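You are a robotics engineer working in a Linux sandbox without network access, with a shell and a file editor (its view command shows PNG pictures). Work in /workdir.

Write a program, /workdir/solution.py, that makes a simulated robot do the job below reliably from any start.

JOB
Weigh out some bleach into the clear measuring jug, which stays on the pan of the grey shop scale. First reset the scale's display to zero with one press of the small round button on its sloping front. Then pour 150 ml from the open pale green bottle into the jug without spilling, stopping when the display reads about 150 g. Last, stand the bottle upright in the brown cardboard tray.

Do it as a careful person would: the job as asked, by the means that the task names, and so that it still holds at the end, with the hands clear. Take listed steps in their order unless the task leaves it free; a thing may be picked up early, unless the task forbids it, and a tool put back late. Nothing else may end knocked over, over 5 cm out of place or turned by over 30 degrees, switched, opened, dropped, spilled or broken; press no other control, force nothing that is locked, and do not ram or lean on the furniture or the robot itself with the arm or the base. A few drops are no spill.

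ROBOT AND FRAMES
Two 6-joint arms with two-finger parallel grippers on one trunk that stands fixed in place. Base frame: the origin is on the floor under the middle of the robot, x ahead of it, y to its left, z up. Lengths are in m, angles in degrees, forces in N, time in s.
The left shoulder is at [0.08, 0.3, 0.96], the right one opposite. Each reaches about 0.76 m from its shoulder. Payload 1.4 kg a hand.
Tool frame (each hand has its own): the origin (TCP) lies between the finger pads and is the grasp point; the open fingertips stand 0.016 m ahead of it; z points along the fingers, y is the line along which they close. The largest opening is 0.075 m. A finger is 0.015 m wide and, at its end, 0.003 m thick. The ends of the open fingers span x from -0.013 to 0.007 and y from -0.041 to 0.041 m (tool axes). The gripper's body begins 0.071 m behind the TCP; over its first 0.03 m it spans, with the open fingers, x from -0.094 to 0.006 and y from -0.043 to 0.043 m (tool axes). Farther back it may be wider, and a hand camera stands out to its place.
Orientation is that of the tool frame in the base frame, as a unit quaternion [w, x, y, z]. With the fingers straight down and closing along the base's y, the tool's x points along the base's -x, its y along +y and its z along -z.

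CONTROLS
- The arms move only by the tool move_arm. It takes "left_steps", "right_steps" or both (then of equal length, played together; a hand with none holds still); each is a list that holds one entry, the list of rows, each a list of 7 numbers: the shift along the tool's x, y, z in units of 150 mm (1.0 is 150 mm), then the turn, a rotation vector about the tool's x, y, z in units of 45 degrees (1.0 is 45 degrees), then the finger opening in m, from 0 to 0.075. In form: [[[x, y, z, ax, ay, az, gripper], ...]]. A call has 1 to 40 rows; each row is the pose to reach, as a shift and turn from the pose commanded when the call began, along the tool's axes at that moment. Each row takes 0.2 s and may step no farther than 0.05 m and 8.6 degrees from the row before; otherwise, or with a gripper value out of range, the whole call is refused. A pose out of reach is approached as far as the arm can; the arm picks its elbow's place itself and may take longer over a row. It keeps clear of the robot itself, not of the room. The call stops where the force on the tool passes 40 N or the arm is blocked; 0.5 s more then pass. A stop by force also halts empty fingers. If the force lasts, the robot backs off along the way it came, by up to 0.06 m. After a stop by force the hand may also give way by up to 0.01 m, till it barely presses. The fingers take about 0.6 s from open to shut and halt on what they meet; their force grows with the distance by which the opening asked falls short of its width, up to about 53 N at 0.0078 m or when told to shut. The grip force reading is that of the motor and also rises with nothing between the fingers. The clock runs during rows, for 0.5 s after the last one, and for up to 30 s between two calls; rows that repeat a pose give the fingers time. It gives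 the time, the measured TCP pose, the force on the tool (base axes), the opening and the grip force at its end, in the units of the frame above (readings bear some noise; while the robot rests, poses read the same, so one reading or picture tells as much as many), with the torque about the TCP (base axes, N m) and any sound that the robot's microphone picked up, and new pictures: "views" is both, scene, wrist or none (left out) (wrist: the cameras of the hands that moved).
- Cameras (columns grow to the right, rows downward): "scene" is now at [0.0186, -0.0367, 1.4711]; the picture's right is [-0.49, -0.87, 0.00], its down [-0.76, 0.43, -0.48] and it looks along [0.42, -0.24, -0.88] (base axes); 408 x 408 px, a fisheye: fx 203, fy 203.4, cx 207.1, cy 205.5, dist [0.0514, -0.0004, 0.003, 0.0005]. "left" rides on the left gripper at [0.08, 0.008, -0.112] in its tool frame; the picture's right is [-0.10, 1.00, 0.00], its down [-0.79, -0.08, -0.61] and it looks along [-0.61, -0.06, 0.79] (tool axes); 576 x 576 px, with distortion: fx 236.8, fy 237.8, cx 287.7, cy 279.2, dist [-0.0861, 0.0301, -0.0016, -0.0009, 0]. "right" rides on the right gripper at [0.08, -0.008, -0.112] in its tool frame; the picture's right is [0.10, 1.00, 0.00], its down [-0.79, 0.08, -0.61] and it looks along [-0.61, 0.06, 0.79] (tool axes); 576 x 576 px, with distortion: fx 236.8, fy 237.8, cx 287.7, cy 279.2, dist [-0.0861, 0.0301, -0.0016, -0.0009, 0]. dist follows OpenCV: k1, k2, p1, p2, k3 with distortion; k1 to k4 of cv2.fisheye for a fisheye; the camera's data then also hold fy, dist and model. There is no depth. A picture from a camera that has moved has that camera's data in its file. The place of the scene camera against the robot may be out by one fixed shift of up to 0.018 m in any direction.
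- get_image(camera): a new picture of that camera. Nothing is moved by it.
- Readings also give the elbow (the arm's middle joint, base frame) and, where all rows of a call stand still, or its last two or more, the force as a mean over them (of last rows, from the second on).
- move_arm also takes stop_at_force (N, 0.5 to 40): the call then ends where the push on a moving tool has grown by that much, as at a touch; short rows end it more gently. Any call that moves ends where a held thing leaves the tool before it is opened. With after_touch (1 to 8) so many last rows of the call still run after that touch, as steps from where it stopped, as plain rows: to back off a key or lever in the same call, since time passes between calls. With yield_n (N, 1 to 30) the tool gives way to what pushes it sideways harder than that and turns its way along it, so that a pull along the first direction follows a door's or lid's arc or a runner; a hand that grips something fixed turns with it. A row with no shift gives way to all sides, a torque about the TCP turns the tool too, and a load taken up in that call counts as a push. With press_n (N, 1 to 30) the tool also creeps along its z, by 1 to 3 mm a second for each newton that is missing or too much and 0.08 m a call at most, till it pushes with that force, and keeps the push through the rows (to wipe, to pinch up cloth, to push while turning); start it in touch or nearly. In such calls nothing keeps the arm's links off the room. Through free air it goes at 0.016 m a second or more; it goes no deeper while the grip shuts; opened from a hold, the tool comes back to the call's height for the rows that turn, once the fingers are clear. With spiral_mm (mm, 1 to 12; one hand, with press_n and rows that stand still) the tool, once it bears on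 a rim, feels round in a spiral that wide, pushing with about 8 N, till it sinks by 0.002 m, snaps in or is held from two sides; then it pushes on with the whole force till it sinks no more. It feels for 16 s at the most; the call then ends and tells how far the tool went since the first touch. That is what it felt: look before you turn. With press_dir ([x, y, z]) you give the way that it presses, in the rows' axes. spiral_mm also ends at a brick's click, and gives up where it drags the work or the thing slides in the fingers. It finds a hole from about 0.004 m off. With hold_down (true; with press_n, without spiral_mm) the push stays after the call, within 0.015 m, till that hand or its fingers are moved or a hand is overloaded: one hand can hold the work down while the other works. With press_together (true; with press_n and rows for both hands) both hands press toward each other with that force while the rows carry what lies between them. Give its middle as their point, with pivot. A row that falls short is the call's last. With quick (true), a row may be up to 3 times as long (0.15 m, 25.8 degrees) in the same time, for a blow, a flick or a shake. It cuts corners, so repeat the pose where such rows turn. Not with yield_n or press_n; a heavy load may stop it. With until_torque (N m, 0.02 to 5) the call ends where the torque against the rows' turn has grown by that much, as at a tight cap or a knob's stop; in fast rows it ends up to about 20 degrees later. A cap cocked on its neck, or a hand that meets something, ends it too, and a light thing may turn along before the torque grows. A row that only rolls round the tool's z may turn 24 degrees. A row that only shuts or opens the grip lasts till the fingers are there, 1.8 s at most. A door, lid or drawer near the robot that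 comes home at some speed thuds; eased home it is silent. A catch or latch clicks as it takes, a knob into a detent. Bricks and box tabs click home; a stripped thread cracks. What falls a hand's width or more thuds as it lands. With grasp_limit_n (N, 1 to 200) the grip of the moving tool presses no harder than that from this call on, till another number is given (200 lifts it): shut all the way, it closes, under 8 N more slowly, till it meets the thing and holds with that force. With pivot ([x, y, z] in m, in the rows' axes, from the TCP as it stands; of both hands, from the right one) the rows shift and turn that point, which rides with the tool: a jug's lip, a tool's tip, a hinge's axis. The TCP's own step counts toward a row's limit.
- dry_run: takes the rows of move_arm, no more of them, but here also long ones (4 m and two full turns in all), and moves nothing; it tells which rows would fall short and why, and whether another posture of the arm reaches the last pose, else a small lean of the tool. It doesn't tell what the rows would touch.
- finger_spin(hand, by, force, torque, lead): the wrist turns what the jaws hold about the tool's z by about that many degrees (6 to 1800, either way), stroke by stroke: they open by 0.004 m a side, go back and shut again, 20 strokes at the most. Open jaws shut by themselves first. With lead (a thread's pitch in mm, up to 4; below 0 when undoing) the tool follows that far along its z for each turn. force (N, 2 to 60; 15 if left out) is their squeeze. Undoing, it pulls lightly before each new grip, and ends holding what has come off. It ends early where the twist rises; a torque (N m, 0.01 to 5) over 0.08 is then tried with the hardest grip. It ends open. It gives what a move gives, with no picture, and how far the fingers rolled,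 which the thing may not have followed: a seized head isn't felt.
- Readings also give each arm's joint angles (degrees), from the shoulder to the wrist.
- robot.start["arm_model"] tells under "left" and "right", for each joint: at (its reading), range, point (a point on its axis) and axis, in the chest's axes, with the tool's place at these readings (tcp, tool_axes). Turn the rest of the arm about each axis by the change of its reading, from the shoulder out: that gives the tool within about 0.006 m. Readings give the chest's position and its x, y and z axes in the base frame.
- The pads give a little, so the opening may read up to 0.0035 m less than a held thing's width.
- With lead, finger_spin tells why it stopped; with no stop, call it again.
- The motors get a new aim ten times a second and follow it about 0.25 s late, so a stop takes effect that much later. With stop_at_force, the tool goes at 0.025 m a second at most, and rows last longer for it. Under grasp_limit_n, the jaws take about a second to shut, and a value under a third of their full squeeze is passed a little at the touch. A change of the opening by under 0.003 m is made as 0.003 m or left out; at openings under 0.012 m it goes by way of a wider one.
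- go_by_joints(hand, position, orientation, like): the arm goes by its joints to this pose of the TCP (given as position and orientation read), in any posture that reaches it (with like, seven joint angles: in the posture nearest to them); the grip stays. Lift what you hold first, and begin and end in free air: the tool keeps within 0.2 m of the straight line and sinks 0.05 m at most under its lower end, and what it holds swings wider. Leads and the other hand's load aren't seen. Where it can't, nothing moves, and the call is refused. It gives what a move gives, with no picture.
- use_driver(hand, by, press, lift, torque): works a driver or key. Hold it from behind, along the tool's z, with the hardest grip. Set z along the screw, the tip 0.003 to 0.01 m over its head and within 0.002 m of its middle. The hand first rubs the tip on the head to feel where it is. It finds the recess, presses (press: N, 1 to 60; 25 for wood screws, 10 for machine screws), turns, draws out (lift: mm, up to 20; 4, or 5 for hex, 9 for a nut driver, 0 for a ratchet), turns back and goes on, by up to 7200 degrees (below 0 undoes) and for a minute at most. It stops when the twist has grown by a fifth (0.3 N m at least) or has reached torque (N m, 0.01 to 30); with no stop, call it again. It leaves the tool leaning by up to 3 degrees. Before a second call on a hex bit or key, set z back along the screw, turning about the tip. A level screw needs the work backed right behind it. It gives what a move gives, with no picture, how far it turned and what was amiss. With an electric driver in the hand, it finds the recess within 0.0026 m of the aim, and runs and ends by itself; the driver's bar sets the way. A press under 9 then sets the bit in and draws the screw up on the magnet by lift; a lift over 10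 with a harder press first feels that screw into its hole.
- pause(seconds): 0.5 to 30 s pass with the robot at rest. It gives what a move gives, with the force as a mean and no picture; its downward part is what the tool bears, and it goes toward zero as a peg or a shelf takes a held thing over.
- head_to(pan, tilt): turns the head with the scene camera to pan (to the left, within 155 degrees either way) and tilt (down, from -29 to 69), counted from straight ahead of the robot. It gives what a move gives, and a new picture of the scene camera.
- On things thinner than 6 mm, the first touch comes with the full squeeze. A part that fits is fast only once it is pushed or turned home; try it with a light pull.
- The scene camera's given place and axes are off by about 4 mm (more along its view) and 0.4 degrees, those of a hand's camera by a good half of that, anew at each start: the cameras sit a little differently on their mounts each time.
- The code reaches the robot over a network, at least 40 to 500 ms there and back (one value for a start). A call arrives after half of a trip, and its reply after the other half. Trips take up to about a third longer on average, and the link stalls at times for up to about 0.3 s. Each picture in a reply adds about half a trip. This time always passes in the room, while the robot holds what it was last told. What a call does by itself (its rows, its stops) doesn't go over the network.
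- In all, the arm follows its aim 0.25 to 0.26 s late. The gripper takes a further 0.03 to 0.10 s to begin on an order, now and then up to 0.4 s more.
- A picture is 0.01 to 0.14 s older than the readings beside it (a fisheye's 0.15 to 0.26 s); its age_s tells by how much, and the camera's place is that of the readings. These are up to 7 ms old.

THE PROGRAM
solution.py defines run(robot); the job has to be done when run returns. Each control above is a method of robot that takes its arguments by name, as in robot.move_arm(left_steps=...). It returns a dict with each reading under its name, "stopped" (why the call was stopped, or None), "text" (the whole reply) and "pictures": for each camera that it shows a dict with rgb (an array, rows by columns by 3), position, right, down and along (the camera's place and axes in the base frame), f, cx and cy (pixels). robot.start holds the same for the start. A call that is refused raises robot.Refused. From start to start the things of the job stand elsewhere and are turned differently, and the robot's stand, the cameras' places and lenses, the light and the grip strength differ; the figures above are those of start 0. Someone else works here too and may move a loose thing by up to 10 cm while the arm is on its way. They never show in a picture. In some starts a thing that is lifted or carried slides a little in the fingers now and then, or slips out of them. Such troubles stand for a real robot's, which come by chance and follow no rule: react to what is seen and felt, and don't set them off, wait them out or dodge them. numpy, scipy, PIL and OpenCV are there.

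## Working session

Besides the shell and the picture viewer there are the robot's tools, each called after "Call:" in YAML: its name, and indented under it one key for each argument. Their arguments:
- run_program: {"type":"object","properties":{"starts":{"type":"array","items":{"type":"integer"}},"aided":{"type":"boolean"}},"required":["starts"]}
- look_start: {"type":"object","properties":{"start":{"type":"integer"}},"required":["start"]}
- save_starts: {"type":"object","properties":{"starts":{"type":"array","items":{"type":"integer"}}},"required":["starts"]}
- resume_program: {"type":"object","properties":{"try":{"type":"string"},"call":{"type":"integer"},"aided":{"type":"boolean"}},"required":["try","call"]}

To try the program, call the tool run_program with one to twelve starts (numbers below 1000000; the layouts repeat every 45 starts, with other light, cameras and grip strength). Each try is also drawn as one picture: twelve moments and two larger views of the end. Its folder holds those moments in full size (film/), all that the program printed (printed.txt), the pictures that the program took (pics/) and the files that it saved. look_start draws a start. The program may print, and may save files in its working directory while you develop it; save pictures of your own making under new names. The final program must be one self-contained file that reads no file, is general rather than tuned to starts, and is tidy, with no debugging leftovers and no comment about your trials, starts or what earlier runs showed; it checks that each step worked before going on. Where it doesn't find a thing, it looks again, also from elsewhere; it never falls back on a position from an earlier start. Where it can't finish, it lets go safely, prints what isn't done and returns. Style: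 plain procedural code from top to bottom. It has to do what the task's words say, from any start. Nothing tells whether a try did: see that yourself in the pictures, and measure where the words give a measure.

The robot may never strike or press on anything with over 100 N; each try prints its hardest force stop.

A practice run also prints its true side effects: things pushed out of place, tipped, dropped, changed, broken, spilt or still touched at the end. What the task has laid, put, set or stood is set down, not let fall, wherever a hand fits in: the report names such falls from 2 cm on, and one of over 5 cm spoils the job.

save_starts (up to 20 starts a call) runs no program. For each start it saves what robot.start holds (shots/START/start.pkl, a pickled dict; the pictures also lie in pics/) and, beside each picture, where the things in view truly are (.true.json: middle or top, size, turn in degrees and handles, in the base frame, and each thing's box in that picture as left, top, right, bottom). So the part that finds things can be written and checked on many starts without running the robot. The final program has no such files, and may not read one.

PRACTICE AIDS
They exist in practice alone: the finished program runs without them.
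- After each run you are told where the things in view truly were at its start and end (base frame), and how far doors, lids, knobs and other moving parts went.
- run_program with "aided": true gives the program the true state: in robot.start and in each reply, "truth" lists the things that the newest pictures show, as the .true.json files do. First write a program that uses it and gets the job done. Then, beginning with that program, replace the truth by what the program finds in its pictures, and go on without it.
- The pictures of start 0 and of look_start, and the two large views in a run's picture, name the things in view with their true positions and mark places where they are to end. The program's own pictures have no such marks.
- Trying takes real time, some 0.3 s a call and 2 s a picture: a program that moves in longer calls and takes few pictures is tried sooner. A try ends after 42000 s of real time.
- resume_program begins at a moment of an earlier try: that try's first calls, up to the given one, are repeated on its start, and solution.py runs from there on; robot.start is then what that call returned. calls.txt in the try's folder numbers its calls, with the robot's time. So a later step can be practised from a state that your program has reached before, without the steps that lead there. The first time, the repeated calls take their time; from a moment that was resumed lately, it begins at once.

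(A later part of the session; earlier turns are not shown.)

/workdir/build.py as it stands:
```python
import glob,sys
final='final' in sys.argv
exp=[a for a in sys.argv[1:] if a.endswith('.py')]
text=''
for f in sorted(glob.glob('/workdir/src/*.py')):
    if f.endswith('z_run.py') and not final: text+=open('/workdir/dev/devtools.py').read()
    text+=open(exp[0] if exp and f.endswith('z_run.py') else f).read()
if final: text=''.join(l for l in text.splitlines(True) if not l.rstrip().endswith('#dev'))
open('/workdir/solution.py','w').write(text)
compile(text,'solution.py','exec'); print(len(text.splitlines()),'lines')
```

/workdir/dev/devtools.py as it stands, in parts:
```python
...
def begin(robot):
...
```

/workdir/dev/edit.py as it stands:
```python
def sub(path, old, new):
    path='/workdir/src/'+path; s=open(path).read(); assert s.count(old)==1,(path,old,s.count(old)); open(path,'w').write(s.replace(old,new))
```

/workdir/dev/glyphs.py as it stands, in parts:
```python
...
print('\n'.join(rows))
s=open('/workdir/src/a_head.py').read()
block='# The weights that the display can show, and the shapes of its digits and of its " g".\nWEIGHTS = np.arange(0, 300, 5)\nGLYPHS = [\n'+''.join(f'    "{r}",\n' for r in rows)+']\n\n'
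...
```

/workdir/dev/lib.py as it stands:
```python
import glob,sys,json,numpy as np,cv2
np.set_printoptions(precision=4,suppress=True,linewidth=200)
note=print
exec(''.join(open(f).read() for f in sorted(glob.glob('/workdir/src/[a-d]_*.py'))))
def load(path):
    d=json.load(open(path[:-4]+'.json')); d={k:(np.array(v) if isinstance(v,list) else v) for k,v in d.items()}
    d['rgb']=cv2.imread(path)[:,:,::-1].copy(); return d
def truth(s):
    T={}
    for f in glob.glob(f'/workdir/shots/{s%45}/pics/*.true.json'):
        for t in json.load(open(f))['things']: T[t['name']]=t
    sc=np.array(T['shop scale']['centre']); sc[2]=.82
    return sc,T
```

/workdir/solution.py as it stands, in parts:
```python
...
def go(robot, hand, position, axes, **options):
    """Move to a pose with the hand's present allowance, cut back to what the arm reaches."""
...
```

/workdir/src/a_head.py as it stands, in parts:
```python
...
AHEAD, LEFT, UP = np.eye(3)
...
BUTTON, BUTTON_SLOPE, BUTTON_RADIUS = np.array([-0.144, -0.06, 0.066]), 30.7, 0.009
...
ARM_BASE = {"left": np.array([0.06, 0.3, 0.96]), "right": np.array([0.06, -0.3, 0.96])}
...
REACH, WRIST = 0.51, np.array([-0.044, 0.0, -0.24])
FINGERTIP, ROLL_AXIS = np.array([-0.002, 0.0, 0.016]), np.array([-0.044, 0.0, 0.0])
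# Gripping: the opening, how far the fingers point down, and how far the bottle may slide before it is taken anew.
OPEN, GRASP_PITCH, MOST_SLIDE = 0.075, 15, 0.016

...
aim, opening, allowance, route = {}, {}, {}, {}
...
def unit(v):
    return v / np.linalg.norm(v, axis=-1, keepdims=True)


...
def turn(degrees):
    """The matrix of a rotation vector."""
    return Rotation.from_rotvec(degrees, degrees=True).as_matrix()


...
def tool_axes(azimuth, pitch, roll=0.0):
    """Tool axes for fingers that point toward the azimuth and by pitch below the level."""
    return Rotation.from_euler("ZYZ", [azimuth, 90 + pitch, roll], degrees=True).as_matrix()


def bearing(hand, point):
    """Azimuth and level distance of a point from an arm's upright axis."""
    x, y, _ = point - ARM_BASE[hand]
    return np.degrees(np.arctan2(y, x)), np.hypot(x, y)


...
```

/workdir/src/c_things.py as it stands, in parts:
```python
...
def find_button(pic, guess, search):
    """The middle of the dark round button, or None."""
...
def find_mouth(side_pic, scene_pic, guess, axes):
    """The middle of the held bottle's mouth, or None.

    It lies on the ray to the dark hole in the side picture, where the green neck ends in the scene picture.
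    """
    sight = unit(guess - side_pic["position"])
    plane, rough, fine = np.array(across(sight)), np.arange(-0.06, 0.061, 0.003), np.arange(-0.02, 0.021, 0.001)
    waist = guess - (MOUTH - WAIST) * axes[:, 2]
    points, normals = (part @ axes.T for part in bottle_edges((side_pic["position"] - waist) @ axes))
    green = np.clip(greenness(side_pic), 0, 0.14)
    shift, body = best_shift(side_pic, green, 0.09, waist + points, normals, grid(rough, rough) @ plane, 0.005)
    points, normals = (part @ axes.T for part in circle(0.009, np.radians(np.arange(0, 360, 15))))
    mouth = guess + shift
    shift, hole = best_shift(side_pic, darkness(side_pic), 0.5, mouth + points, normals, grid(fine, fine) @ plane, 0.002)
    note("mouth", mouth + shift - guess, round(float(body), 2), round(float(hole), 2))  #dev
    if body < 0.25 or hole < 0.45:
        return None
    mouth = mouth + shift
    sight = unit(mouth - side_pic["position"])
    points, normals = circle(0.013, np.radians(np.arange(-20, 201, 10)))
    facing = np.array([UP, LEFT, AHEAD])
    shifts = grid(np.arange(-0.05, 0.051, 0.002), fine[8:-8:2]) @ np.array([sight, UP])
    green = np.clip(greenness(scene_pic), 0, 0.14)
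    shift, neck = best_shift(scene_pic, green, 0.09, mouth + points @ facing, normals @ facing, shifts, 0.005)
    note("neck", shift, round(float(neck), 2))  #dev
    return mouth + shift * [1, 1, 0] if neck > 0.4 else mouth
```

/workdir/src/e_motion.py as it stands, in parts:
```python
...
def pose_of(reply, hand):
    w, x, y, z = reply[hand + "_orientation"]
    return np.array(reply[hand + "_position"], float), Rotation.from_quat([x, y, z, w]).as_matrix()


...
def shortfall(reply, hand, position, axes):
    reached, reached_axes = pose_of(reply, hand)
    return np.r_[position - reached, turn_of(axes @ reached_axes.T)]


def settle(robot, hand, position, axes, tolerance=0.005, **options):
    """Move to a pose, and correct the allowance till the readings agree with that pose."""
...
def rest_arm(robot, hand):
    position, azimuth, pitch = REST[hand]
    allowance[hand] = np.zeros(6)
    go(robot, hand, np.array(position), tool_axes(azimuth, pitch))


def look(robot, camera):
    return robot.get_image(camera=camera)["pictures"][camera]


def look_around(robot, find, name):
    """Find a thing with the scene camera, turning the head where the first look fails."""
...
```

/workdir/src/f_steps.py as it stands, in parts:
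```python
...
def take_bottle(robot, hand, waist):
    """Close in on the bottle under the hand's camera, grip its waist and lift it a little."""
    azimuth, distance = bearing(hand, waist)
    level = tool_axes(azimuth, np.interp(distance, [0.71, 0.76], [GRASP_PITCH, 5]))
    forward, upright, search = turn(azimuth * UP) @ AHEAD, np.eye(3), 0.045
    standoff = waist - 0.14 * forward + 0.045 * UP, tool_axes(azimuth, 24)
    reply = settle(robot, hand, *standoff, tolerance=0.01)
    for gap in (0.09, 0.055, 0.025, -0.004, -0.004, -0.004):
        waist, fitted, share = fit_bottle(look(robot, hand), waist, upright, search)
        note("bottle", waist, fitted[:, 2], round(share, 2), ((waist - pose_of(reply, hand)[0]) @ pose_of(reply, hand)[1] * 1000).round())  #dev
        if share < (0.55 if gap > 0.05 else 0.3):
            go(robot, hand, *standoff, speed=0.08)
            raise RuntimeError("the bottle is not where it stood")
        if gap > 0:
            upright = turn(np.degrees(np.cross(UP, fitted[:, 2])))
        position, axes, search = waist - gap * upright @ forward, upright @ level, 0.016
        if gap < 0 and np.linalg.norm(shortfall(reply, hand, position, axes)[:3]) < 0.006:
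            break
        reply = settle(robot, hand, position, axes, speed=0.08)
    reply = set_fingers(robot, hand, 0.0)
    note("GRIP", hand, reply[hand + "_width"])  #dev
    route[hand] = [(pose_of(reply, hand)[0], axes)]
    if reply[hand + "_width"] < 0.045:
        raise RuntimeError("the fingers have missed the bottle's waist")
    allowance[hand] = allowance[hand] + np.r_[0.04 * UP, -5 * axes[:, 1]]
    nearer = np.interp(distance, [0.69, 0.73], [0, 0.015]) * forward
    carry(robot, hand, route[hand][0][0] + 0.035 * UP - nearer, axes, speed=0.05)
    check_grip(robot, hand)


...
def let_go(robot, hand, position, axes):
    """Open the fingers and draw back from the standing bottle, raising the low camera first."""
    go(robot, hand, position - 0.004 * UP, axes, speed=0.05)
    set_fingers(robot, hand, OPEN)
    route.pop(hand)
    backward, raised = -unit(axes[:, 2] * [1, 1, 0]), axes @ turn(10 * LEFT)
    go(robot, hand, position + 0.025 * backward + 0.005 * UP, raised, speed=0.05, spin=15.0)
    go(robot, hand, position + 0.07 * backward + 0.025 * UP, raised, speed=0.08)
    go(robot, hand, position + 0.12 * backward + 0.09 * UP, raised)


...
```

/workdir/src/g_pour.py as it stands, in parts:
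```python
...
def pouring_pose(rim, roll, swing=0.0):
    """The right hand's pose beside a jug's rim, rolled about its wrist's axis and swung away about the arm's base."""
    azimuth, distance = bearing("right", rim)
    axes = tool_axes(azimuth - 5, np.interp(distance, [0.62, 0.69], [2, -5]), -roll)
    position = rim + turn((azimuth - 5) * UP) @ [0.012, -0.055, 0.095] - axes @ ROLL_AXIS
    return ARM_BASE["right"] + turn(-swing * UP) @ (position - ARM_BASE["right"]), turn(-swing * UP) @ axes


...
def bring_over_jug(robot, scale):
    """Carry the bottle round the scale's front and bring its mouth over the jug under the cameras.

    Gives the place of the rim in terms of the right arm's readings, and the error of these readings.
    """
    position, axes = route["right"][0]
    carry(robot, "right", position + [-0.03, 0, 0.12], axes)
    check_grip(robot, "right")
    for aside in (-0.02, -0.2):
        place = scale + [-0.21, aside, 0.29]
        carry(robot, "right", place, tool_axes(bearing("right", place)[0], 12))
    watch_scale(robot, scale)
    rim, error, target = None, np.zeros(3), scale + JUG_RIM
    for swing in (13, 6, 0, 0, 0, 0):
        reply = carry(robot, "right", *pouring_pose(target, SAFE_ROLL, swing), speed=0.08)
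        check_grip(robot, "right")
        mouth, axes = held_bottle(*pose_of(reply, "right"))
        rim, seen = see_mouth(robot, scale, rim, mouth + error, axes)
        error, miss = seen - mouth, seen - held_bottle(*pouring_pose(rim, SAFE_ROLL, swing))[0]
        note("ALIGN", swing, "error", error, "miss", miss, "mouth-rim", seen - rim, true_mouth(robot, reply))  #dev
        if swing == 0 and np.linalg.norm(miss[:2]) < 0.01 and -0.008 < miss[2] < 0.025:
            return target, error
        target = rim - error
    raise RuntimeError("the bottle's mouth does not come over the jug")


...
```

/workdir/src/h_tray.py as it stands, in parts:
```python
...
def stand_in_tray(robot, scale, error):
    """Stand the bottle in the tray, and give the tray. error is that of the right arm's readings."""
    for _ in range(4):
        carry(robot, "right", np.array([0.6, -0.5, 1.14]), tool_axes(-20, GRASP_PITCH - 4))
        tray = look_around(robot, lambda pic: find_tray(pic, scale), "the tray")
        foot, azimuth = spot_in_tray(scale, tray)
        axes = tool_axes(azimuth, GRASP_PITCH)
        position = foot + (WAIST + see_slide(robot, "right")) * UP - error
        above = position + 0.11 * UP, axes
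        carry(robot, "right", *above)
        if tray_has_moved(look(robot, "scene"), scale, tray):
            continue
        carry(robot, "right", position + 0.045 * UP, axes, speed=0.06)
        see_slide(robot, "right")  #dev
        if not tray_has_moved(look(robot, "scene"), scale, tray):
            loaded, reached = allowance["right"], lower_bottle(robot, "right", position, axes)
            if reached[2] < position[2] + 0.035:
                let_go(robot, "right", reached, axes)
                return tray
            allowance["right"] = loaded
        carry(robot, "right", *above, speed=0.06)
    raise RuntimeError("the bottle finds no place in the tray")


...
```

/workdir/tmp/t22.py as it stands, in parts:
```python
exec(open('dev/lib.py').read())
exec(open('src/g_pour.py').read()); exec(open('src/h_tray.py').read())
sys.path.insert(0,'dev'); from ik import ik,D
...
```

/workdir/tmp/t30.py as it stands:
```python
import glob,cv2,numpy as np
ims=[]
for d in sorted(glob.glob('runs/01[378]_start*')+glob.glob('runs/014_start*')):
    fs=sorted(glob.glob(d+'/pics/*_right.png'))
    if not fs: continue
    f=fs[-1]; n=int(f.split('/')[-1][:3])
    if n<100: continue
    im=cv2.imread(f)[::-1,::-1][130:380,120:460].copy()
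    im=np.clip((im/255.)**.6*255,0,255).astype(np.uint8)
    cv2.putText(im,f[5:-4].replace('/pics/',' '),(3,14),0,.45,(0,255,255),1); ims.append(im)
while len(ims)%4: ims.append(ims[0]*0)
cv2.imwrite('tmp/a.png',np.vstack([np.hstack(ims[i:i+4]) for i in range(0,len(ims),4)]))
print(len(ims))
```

```bash
cd /workdir && rm -rf keep/src_018 && cp -r src keep/src_018 && cat > tmp/e1.py <<'E'
exec(open('dev/edit.py').read())
sub('a_head.py','0.075, 15, 0.016','0.075, 10, 0.014')
sub('c_things.py','if body < 0.25 or hole < 0.45','if body < 0.18 or hole < 0.45')
sub('f_steps.py','''    level = tool_axes(azimuth, np.interp(distance, [0.71, 0.76], [GRASP_PITCH, 5]))
''','''    pitch = np.interp(distance, [0.73, 0.76], [GRASP_PITCH, 5])
''')
sub('f_steps.py','for gap in (0.09, 0.055, 0.025, -0.004, -0.004, -0.004):','for gap in (0.09, 0.055, 0.025, -0.003, -0.003, -0.003):')
sub('f_steps.py','''        position, axes, search = waist - gap * upright @ forward, upright @ level, 0.016
''','''        position, search = waist - gap * upright @ forward, 0.016
        axes = upright @ tool_axes(azimuth, pitch + np.interp(gap, [0.025, 0.09], [0, 6]))
''')
sub('f_steps.py','''axes @ turn(10 * LEFT)
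    go(robot, hand, position + 0.025 * backward + 0.005 * UP, raised, speed=0.05, spin=15.0)
    go(robot, hand, position + 0.07 * backward + 0.025 * UP, raised, speed=0.08)
''','''axes @ turn(13 * LEFT)
    go(robot, hand, position + 0.018 * backward + 0.018 * UP, raised, speed=0.05, spin=15.0)
    go(robot, hand, position + 0.07 * backward + 0.035 * UP, raised, speed=0.08)
''')
sub('g_pour.py','''rolled about its wrist's axis and swung away about the arm's base."""''','''rolled about its wrist's axis and swung away about the arm's base.

    The fingers point down as far as the reach allows, so that the stream falls clear of them.
    """''')
sub('g_pour.py','np.interp(distance, [0.62, 0.69], [2, -5])','np.interp(distance, [0.64, 0.72], [11, 0])')
sub('g_pour.py','[0.012, -0.055, 0.095]','[0.006, -0.055, 0.092]')
sub('g_pour.py','tool_axes(bearing("right", place)[0], 12)','tool_axes(bearing("right", place)[0], GRASP_PITCH)')
sub('h_tray.py','tool_axes(-20, GRASP_PITCH - 4)','tool_axes(-20, GRASP_PITCH)')
E
python3 tmp/e1.py && python3 build.py && python3 - <<'E'
import numpy as np
exec(open('/workdir/solution.py').read().split('import json as _json')[0])
# commanded stretch when pouring, for rim distances (in readings)
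for d in (.60,.63,.66,.68,.70,.72,.74):
    out=[]
    for roll,al,ap in ((45,.06,-9),(90,.066,-9),(100,.066,-9)):
        rim=ARM_BASE['right']*[1,1,0]+turn(28*UP)@[d,0,1.07+.035]
        p,R=pouring_pose(rim,roll); y=turn(23*UP)@LEFT
        R2=turn(ap*y)@R; wr=p+[-.01,-.003,al]+R2@WRIST-ARM_BASE['right']; st=wr-.02*unit(wr*[1,1,0]); out.append(np.linalg.norm(st).round(3))
    print(d,out)
E
```

```text
993 lines
0.6 [np.float64(0.449), np.float64(0.456), np.float64(0.457)]
0.63 [np.float64(0.471), np.float64(0.479), np.float64(0.479)]
0.66 [np.float64(0.487), np.float64(0.494), np.float64(0.495)]
0.68 [np.float64(0.497), np.float64(0.504), np.float64(0.505)]
0.7 [np.float64(0.508), np.float64(0.515), np.float64(0.516)]
0.72 [np.float64(0.52), np.float64(0.528), np.float64(0.529)]
0.74 [np.float64(0.538), np.float64(0.545), np.float64(0.546)]
```

```bash
cd /workdir && python3 - <<'E'
exec(open('dev/edit.py').read())
sub('g_pour.py','np.interp(distance, [0.64, 0.72], [11, 0])','np.interp(distance, [0.645, 0.73], [11, -7])')
E
python3 build.py
```

```text
993 lines
```

Call:
run_program:
  starts: [28,8,1,4,6,9]
  aided: true

```text
start 28: the program ran to its end; ended at 194 s after 183 calls; force stops 0; side effects: none; picture: runs/019_start28/film.png
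truly, at the start (base frame, m): shop scale tare button middle [0.496, -0.11, 0.884], slid to -0.0 (shut 0.0, open 0.002); yellow-stickered bleach bottle middle [0.509, 0.205, 0.92], turned 145.0 degrees; measuring jug middle [0.625, -0.05, 0.997], turned 0.0 degrees; tray top [0.727, -0.402, 0.824], turned -110.0 degrees; bleach tray middle [0.727, -0.402, 0.85], turned -110.0 degrees; shop scale middle [0.64, -0.05, 1.03], turned -90.0 degrees
truly, at the end (base frame, m): yellow-stickered bleach bottle middle [0.698, -0.47, 0.924], turned 77.0 degrees; measuring jug middle [0.625, -0.05, 0.997], turned 0.0 degrees; tray top [0.727, -0.402, 0.824], turned -110.0 degrees
truly, parts that move: shop scale tare button slides from 0 (shut) to 2 (open) mm: -0 at the start, -0 to 1.4 on the way, -0 at the end
The display shows 150 g.
The job is done.
GRIP right 0.06 | WEIGHED 150 | INSIDE 0.075 slides [-1, -1, -8, -8, -8, -13, -12]

start 8: the program ran to its end; ended at 276 s after 223 calls; force stops 0; side effects: none; picture: runs/019_start8/film.png
truly, at the start (base frame, m): shop scale tare button middle [0.546, -0.06, 0.884], slid to -0.0 (shut 0.0, open 0.002); yellow-stickered bleach bottle middle [0.641, 0.303, 0.92], turned 148.0 degrees; measuring jug middle [0.675, 0.0, 0.997], turned 0.0 degrees; bleach tray middle [0.786, -0.405, 0.85], turned -71.0 degrees; shop scale middle [0.69, 0.0, 1.03], turned -90.0 degrees
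truly, at the end (base frame, m): yellow-stickered bleach bottle middle [0.724, -0.34, 0.924], turned 73.0 degrees; measuring jug middle [0.675, 0.0, 0.997], turned 0.0 degrees; tray top [0.786, -0.405, 0.824], turned -71.0 degrees
truly, parts that move: shop scale tare button slides from 0 (shut) to 2 (open) mm: -0 at the start, -0 to 1.6 on the way, -0 at the end
The display shows 150 g.
The job is done.
GRIP left 0.0614 | GRIP right 0.0614 | WEIGHED 150 | INSIDE 0.067 slides [4, 5, 4, 5, 5, 5, 5, 5, 5]

start 1: the program ran to its end; ended at 341 s after 261 calls; force stops 0; side effects: none; picture: runs/019_start1/film.png
truly, at the start (base frame, m): shop scale tare button middle [0.496, -0.11, 0.884], slid to -0.0 (shut 0.0, open 0.002); yellow-stickered bleach bottle middle [0.524, 0.272, 0.92], turned -5.0 degrees; measuring jug middle [0.625, -0.05, 0.997], turned 0.0 degrees; tray top [0.656, -0.409, 0.824], turned -10.0 degrees; bleach tray middle [0.656, -0.409, 0.85], turned -10.0 degrees; shop scale middle [0.64, -0.05, 1.03], turned -90.0 degrees
truly, at the end (base frame, m): yellow-stickered bleach bottle middle [0.717, -0.409, 0.924], turned -53.0 degrees; measuring jug middle [0.625, -0.05, 0.997], turned 0.0 degrees; tray top [0.656, -0.409, 0.824], turned -10.0 degrees; bleach tray middle [0.656, -0.409, 0.85], turned -10.0 degrees
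truly, parts that move: shop scale tare button slides from 0 (shut) to 2 (open) mm: -0 at the start, -0 to 1.8 on the way, -0 at the end
Taking the bottle anew, since the bottle has slid in the fingers.
The display shows 150 g.
The job is done.
GRIP left 0.0623 | GRIP right 0.0619 | GRIP right 0.0612 | WEIGHED 150 | INSIDE 0.08 slides [5, 16, 16, 1, 2, 2, 1, 1, -6, -6]

start 4: the program ran to its end; ended at 245 s after 223 calls; force stops 0; side effects: none; picture: runs/019_start4/film.png
truly, at the start (base frame, m): shop scale tare button middle [0.496, -0.11, 0.884], slid to -0.0 (shut 0.0, open 0.002); yellow-stickered bleach bottle middle [0.524, 0.243, 0.92], turned -11.0 degrees; measuring jug middle [0.625, -0.05, 0.997], turned 0.0 degrees; bleach tray middle [0.697, -0.492, 0.85], turned -69.0 degrees; shop scale middle [0.64, -0.05, 1.03], turned -90.0 degrees
truly, at the end (base frame, m): yellow-stickered bleach bottle middle [0.664, -0.456, 0.924], turned -62.0 degrees; measuring jug middle [0.625, -0.05, 0.997], turned 0.0 degrees; tray top [0.697, -0.492, 0.824], turned -69.0 degrees; bleach tray middle [0.697, -0.492, 0.85], turned -69.0 degrees
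truly, parts that move: shop scale tare button slides from 0 (shut) to 2 (open) mm: -0 at the start, -0 to 1.6 on the way, -0 at the end
The display shows 150 g.
The job is done.
GRIP left 0.0614 | GRIP right 0.0614 | WEIGHED 150 | INSIDE 0.084 slides [4, -4, -3, -6, -6, -6, -7, -7]

start 6: the program ran to its end; ended at 232 s after 222 calls; force stops 0; side effects: none; picture: runs/019_start6/film.png
truly, at the start (base frame, m): shop scale tare button middle [0.496, -0.11, 0.884], slid to -0.0 (shut 0.0, open 0.002); yellow-stickered bleach bottle middle [0.527, 0.181, 0.92], turned -135.0 degrees; measuring jug middle [0.625, -0.05, 0.997], turned 0.0 degrees; bleach tray middle [0.644, -0.411, 0.85], turned 67.0 degrees; shop scale middle [0.64, -0.05, 1.03], turned -90.0 degrees
truly, at the end (base frame, m): yellow-stickered bleach bottle middle [0.631, -0.481, 0.924], turned 158.0 degrees; measuring jug middle [0.625, -0.05, 0.997], turned 0.0 degrees; tray top [0.644, -0.411, 0.824], turned 67.0 degrees; bleach tray middle [0.644, -0.411, 0.85], turned 67.0 degrees
truly, parts that move: shop scale tare button slides from 0 (shut) to 2 (open) mm: -0 at the start, -0 to 0.8 on the way, -0 at the end
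The display shows 150 g.
The job is done.
GRIP left 0.0605 | GRIP right 0.0592 | WEIGHED 150 | INSIDE 0.078 slides [6, 1, 1, 1, 1, 1, 0, 1]

start 9: the program ran to its end; ended at 295 s after 216 calls; force stops 0; side effects: none; picture: runs/019_start9/film.png
truly, at the start (base frame, m): shop scale tare button middle [0.496, -0.06, 0.884], slid to -0.0 (shut 0.0, open 0.002); yellow-stickered bleach bottle middle [0.595, 0.246, 0.92], turned 98.0 degrees; measuring jug middle [0.625, 0.0, 0.997], turned 0.0 degrees; bleach tray middle [0.673, -0.447, 0.85], turned 104.0 degrees; shop scale middle [0.64, 0.0, 1.03], turned -90.0 degrees; right grey cupboard door middle [0.457, -0.399, 0.451], turned to 0.0 degrees (shut 0.0, open 108.0)
truly, at the end (base frame, m): yellow-stickered bleach bottle middle [0.632, -0.388, 0.924], turned 9.0 degrees; measuring jug middle [0.625, 0.0, 0.997], turned 0.0 degrees; tray top [0.673, -0.447, 0.824], turned 104.0 degrees; bleach tray middle [0.673, -0.447, 0.85], turned 104.0 degrees
truly, parts that move: shop scale tare button slides from 0 (shut) to 2 (open) mm: -0 at the start, -0 to 0.9 on the way, -0 at the end; right grey cupboard door turns from 0 (shut) to 108 (open) degrees: 0 at the start, 0 to 0 on the way, 0 at the end
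The display shows 150 g.
The job is done.
GRIP left 0.0604 | GRIP right 0.0611 | WEIGHED 150 | INSIDE 0.078 slides [6, 5, 5, 5, 5, 5, 6, 6]
```

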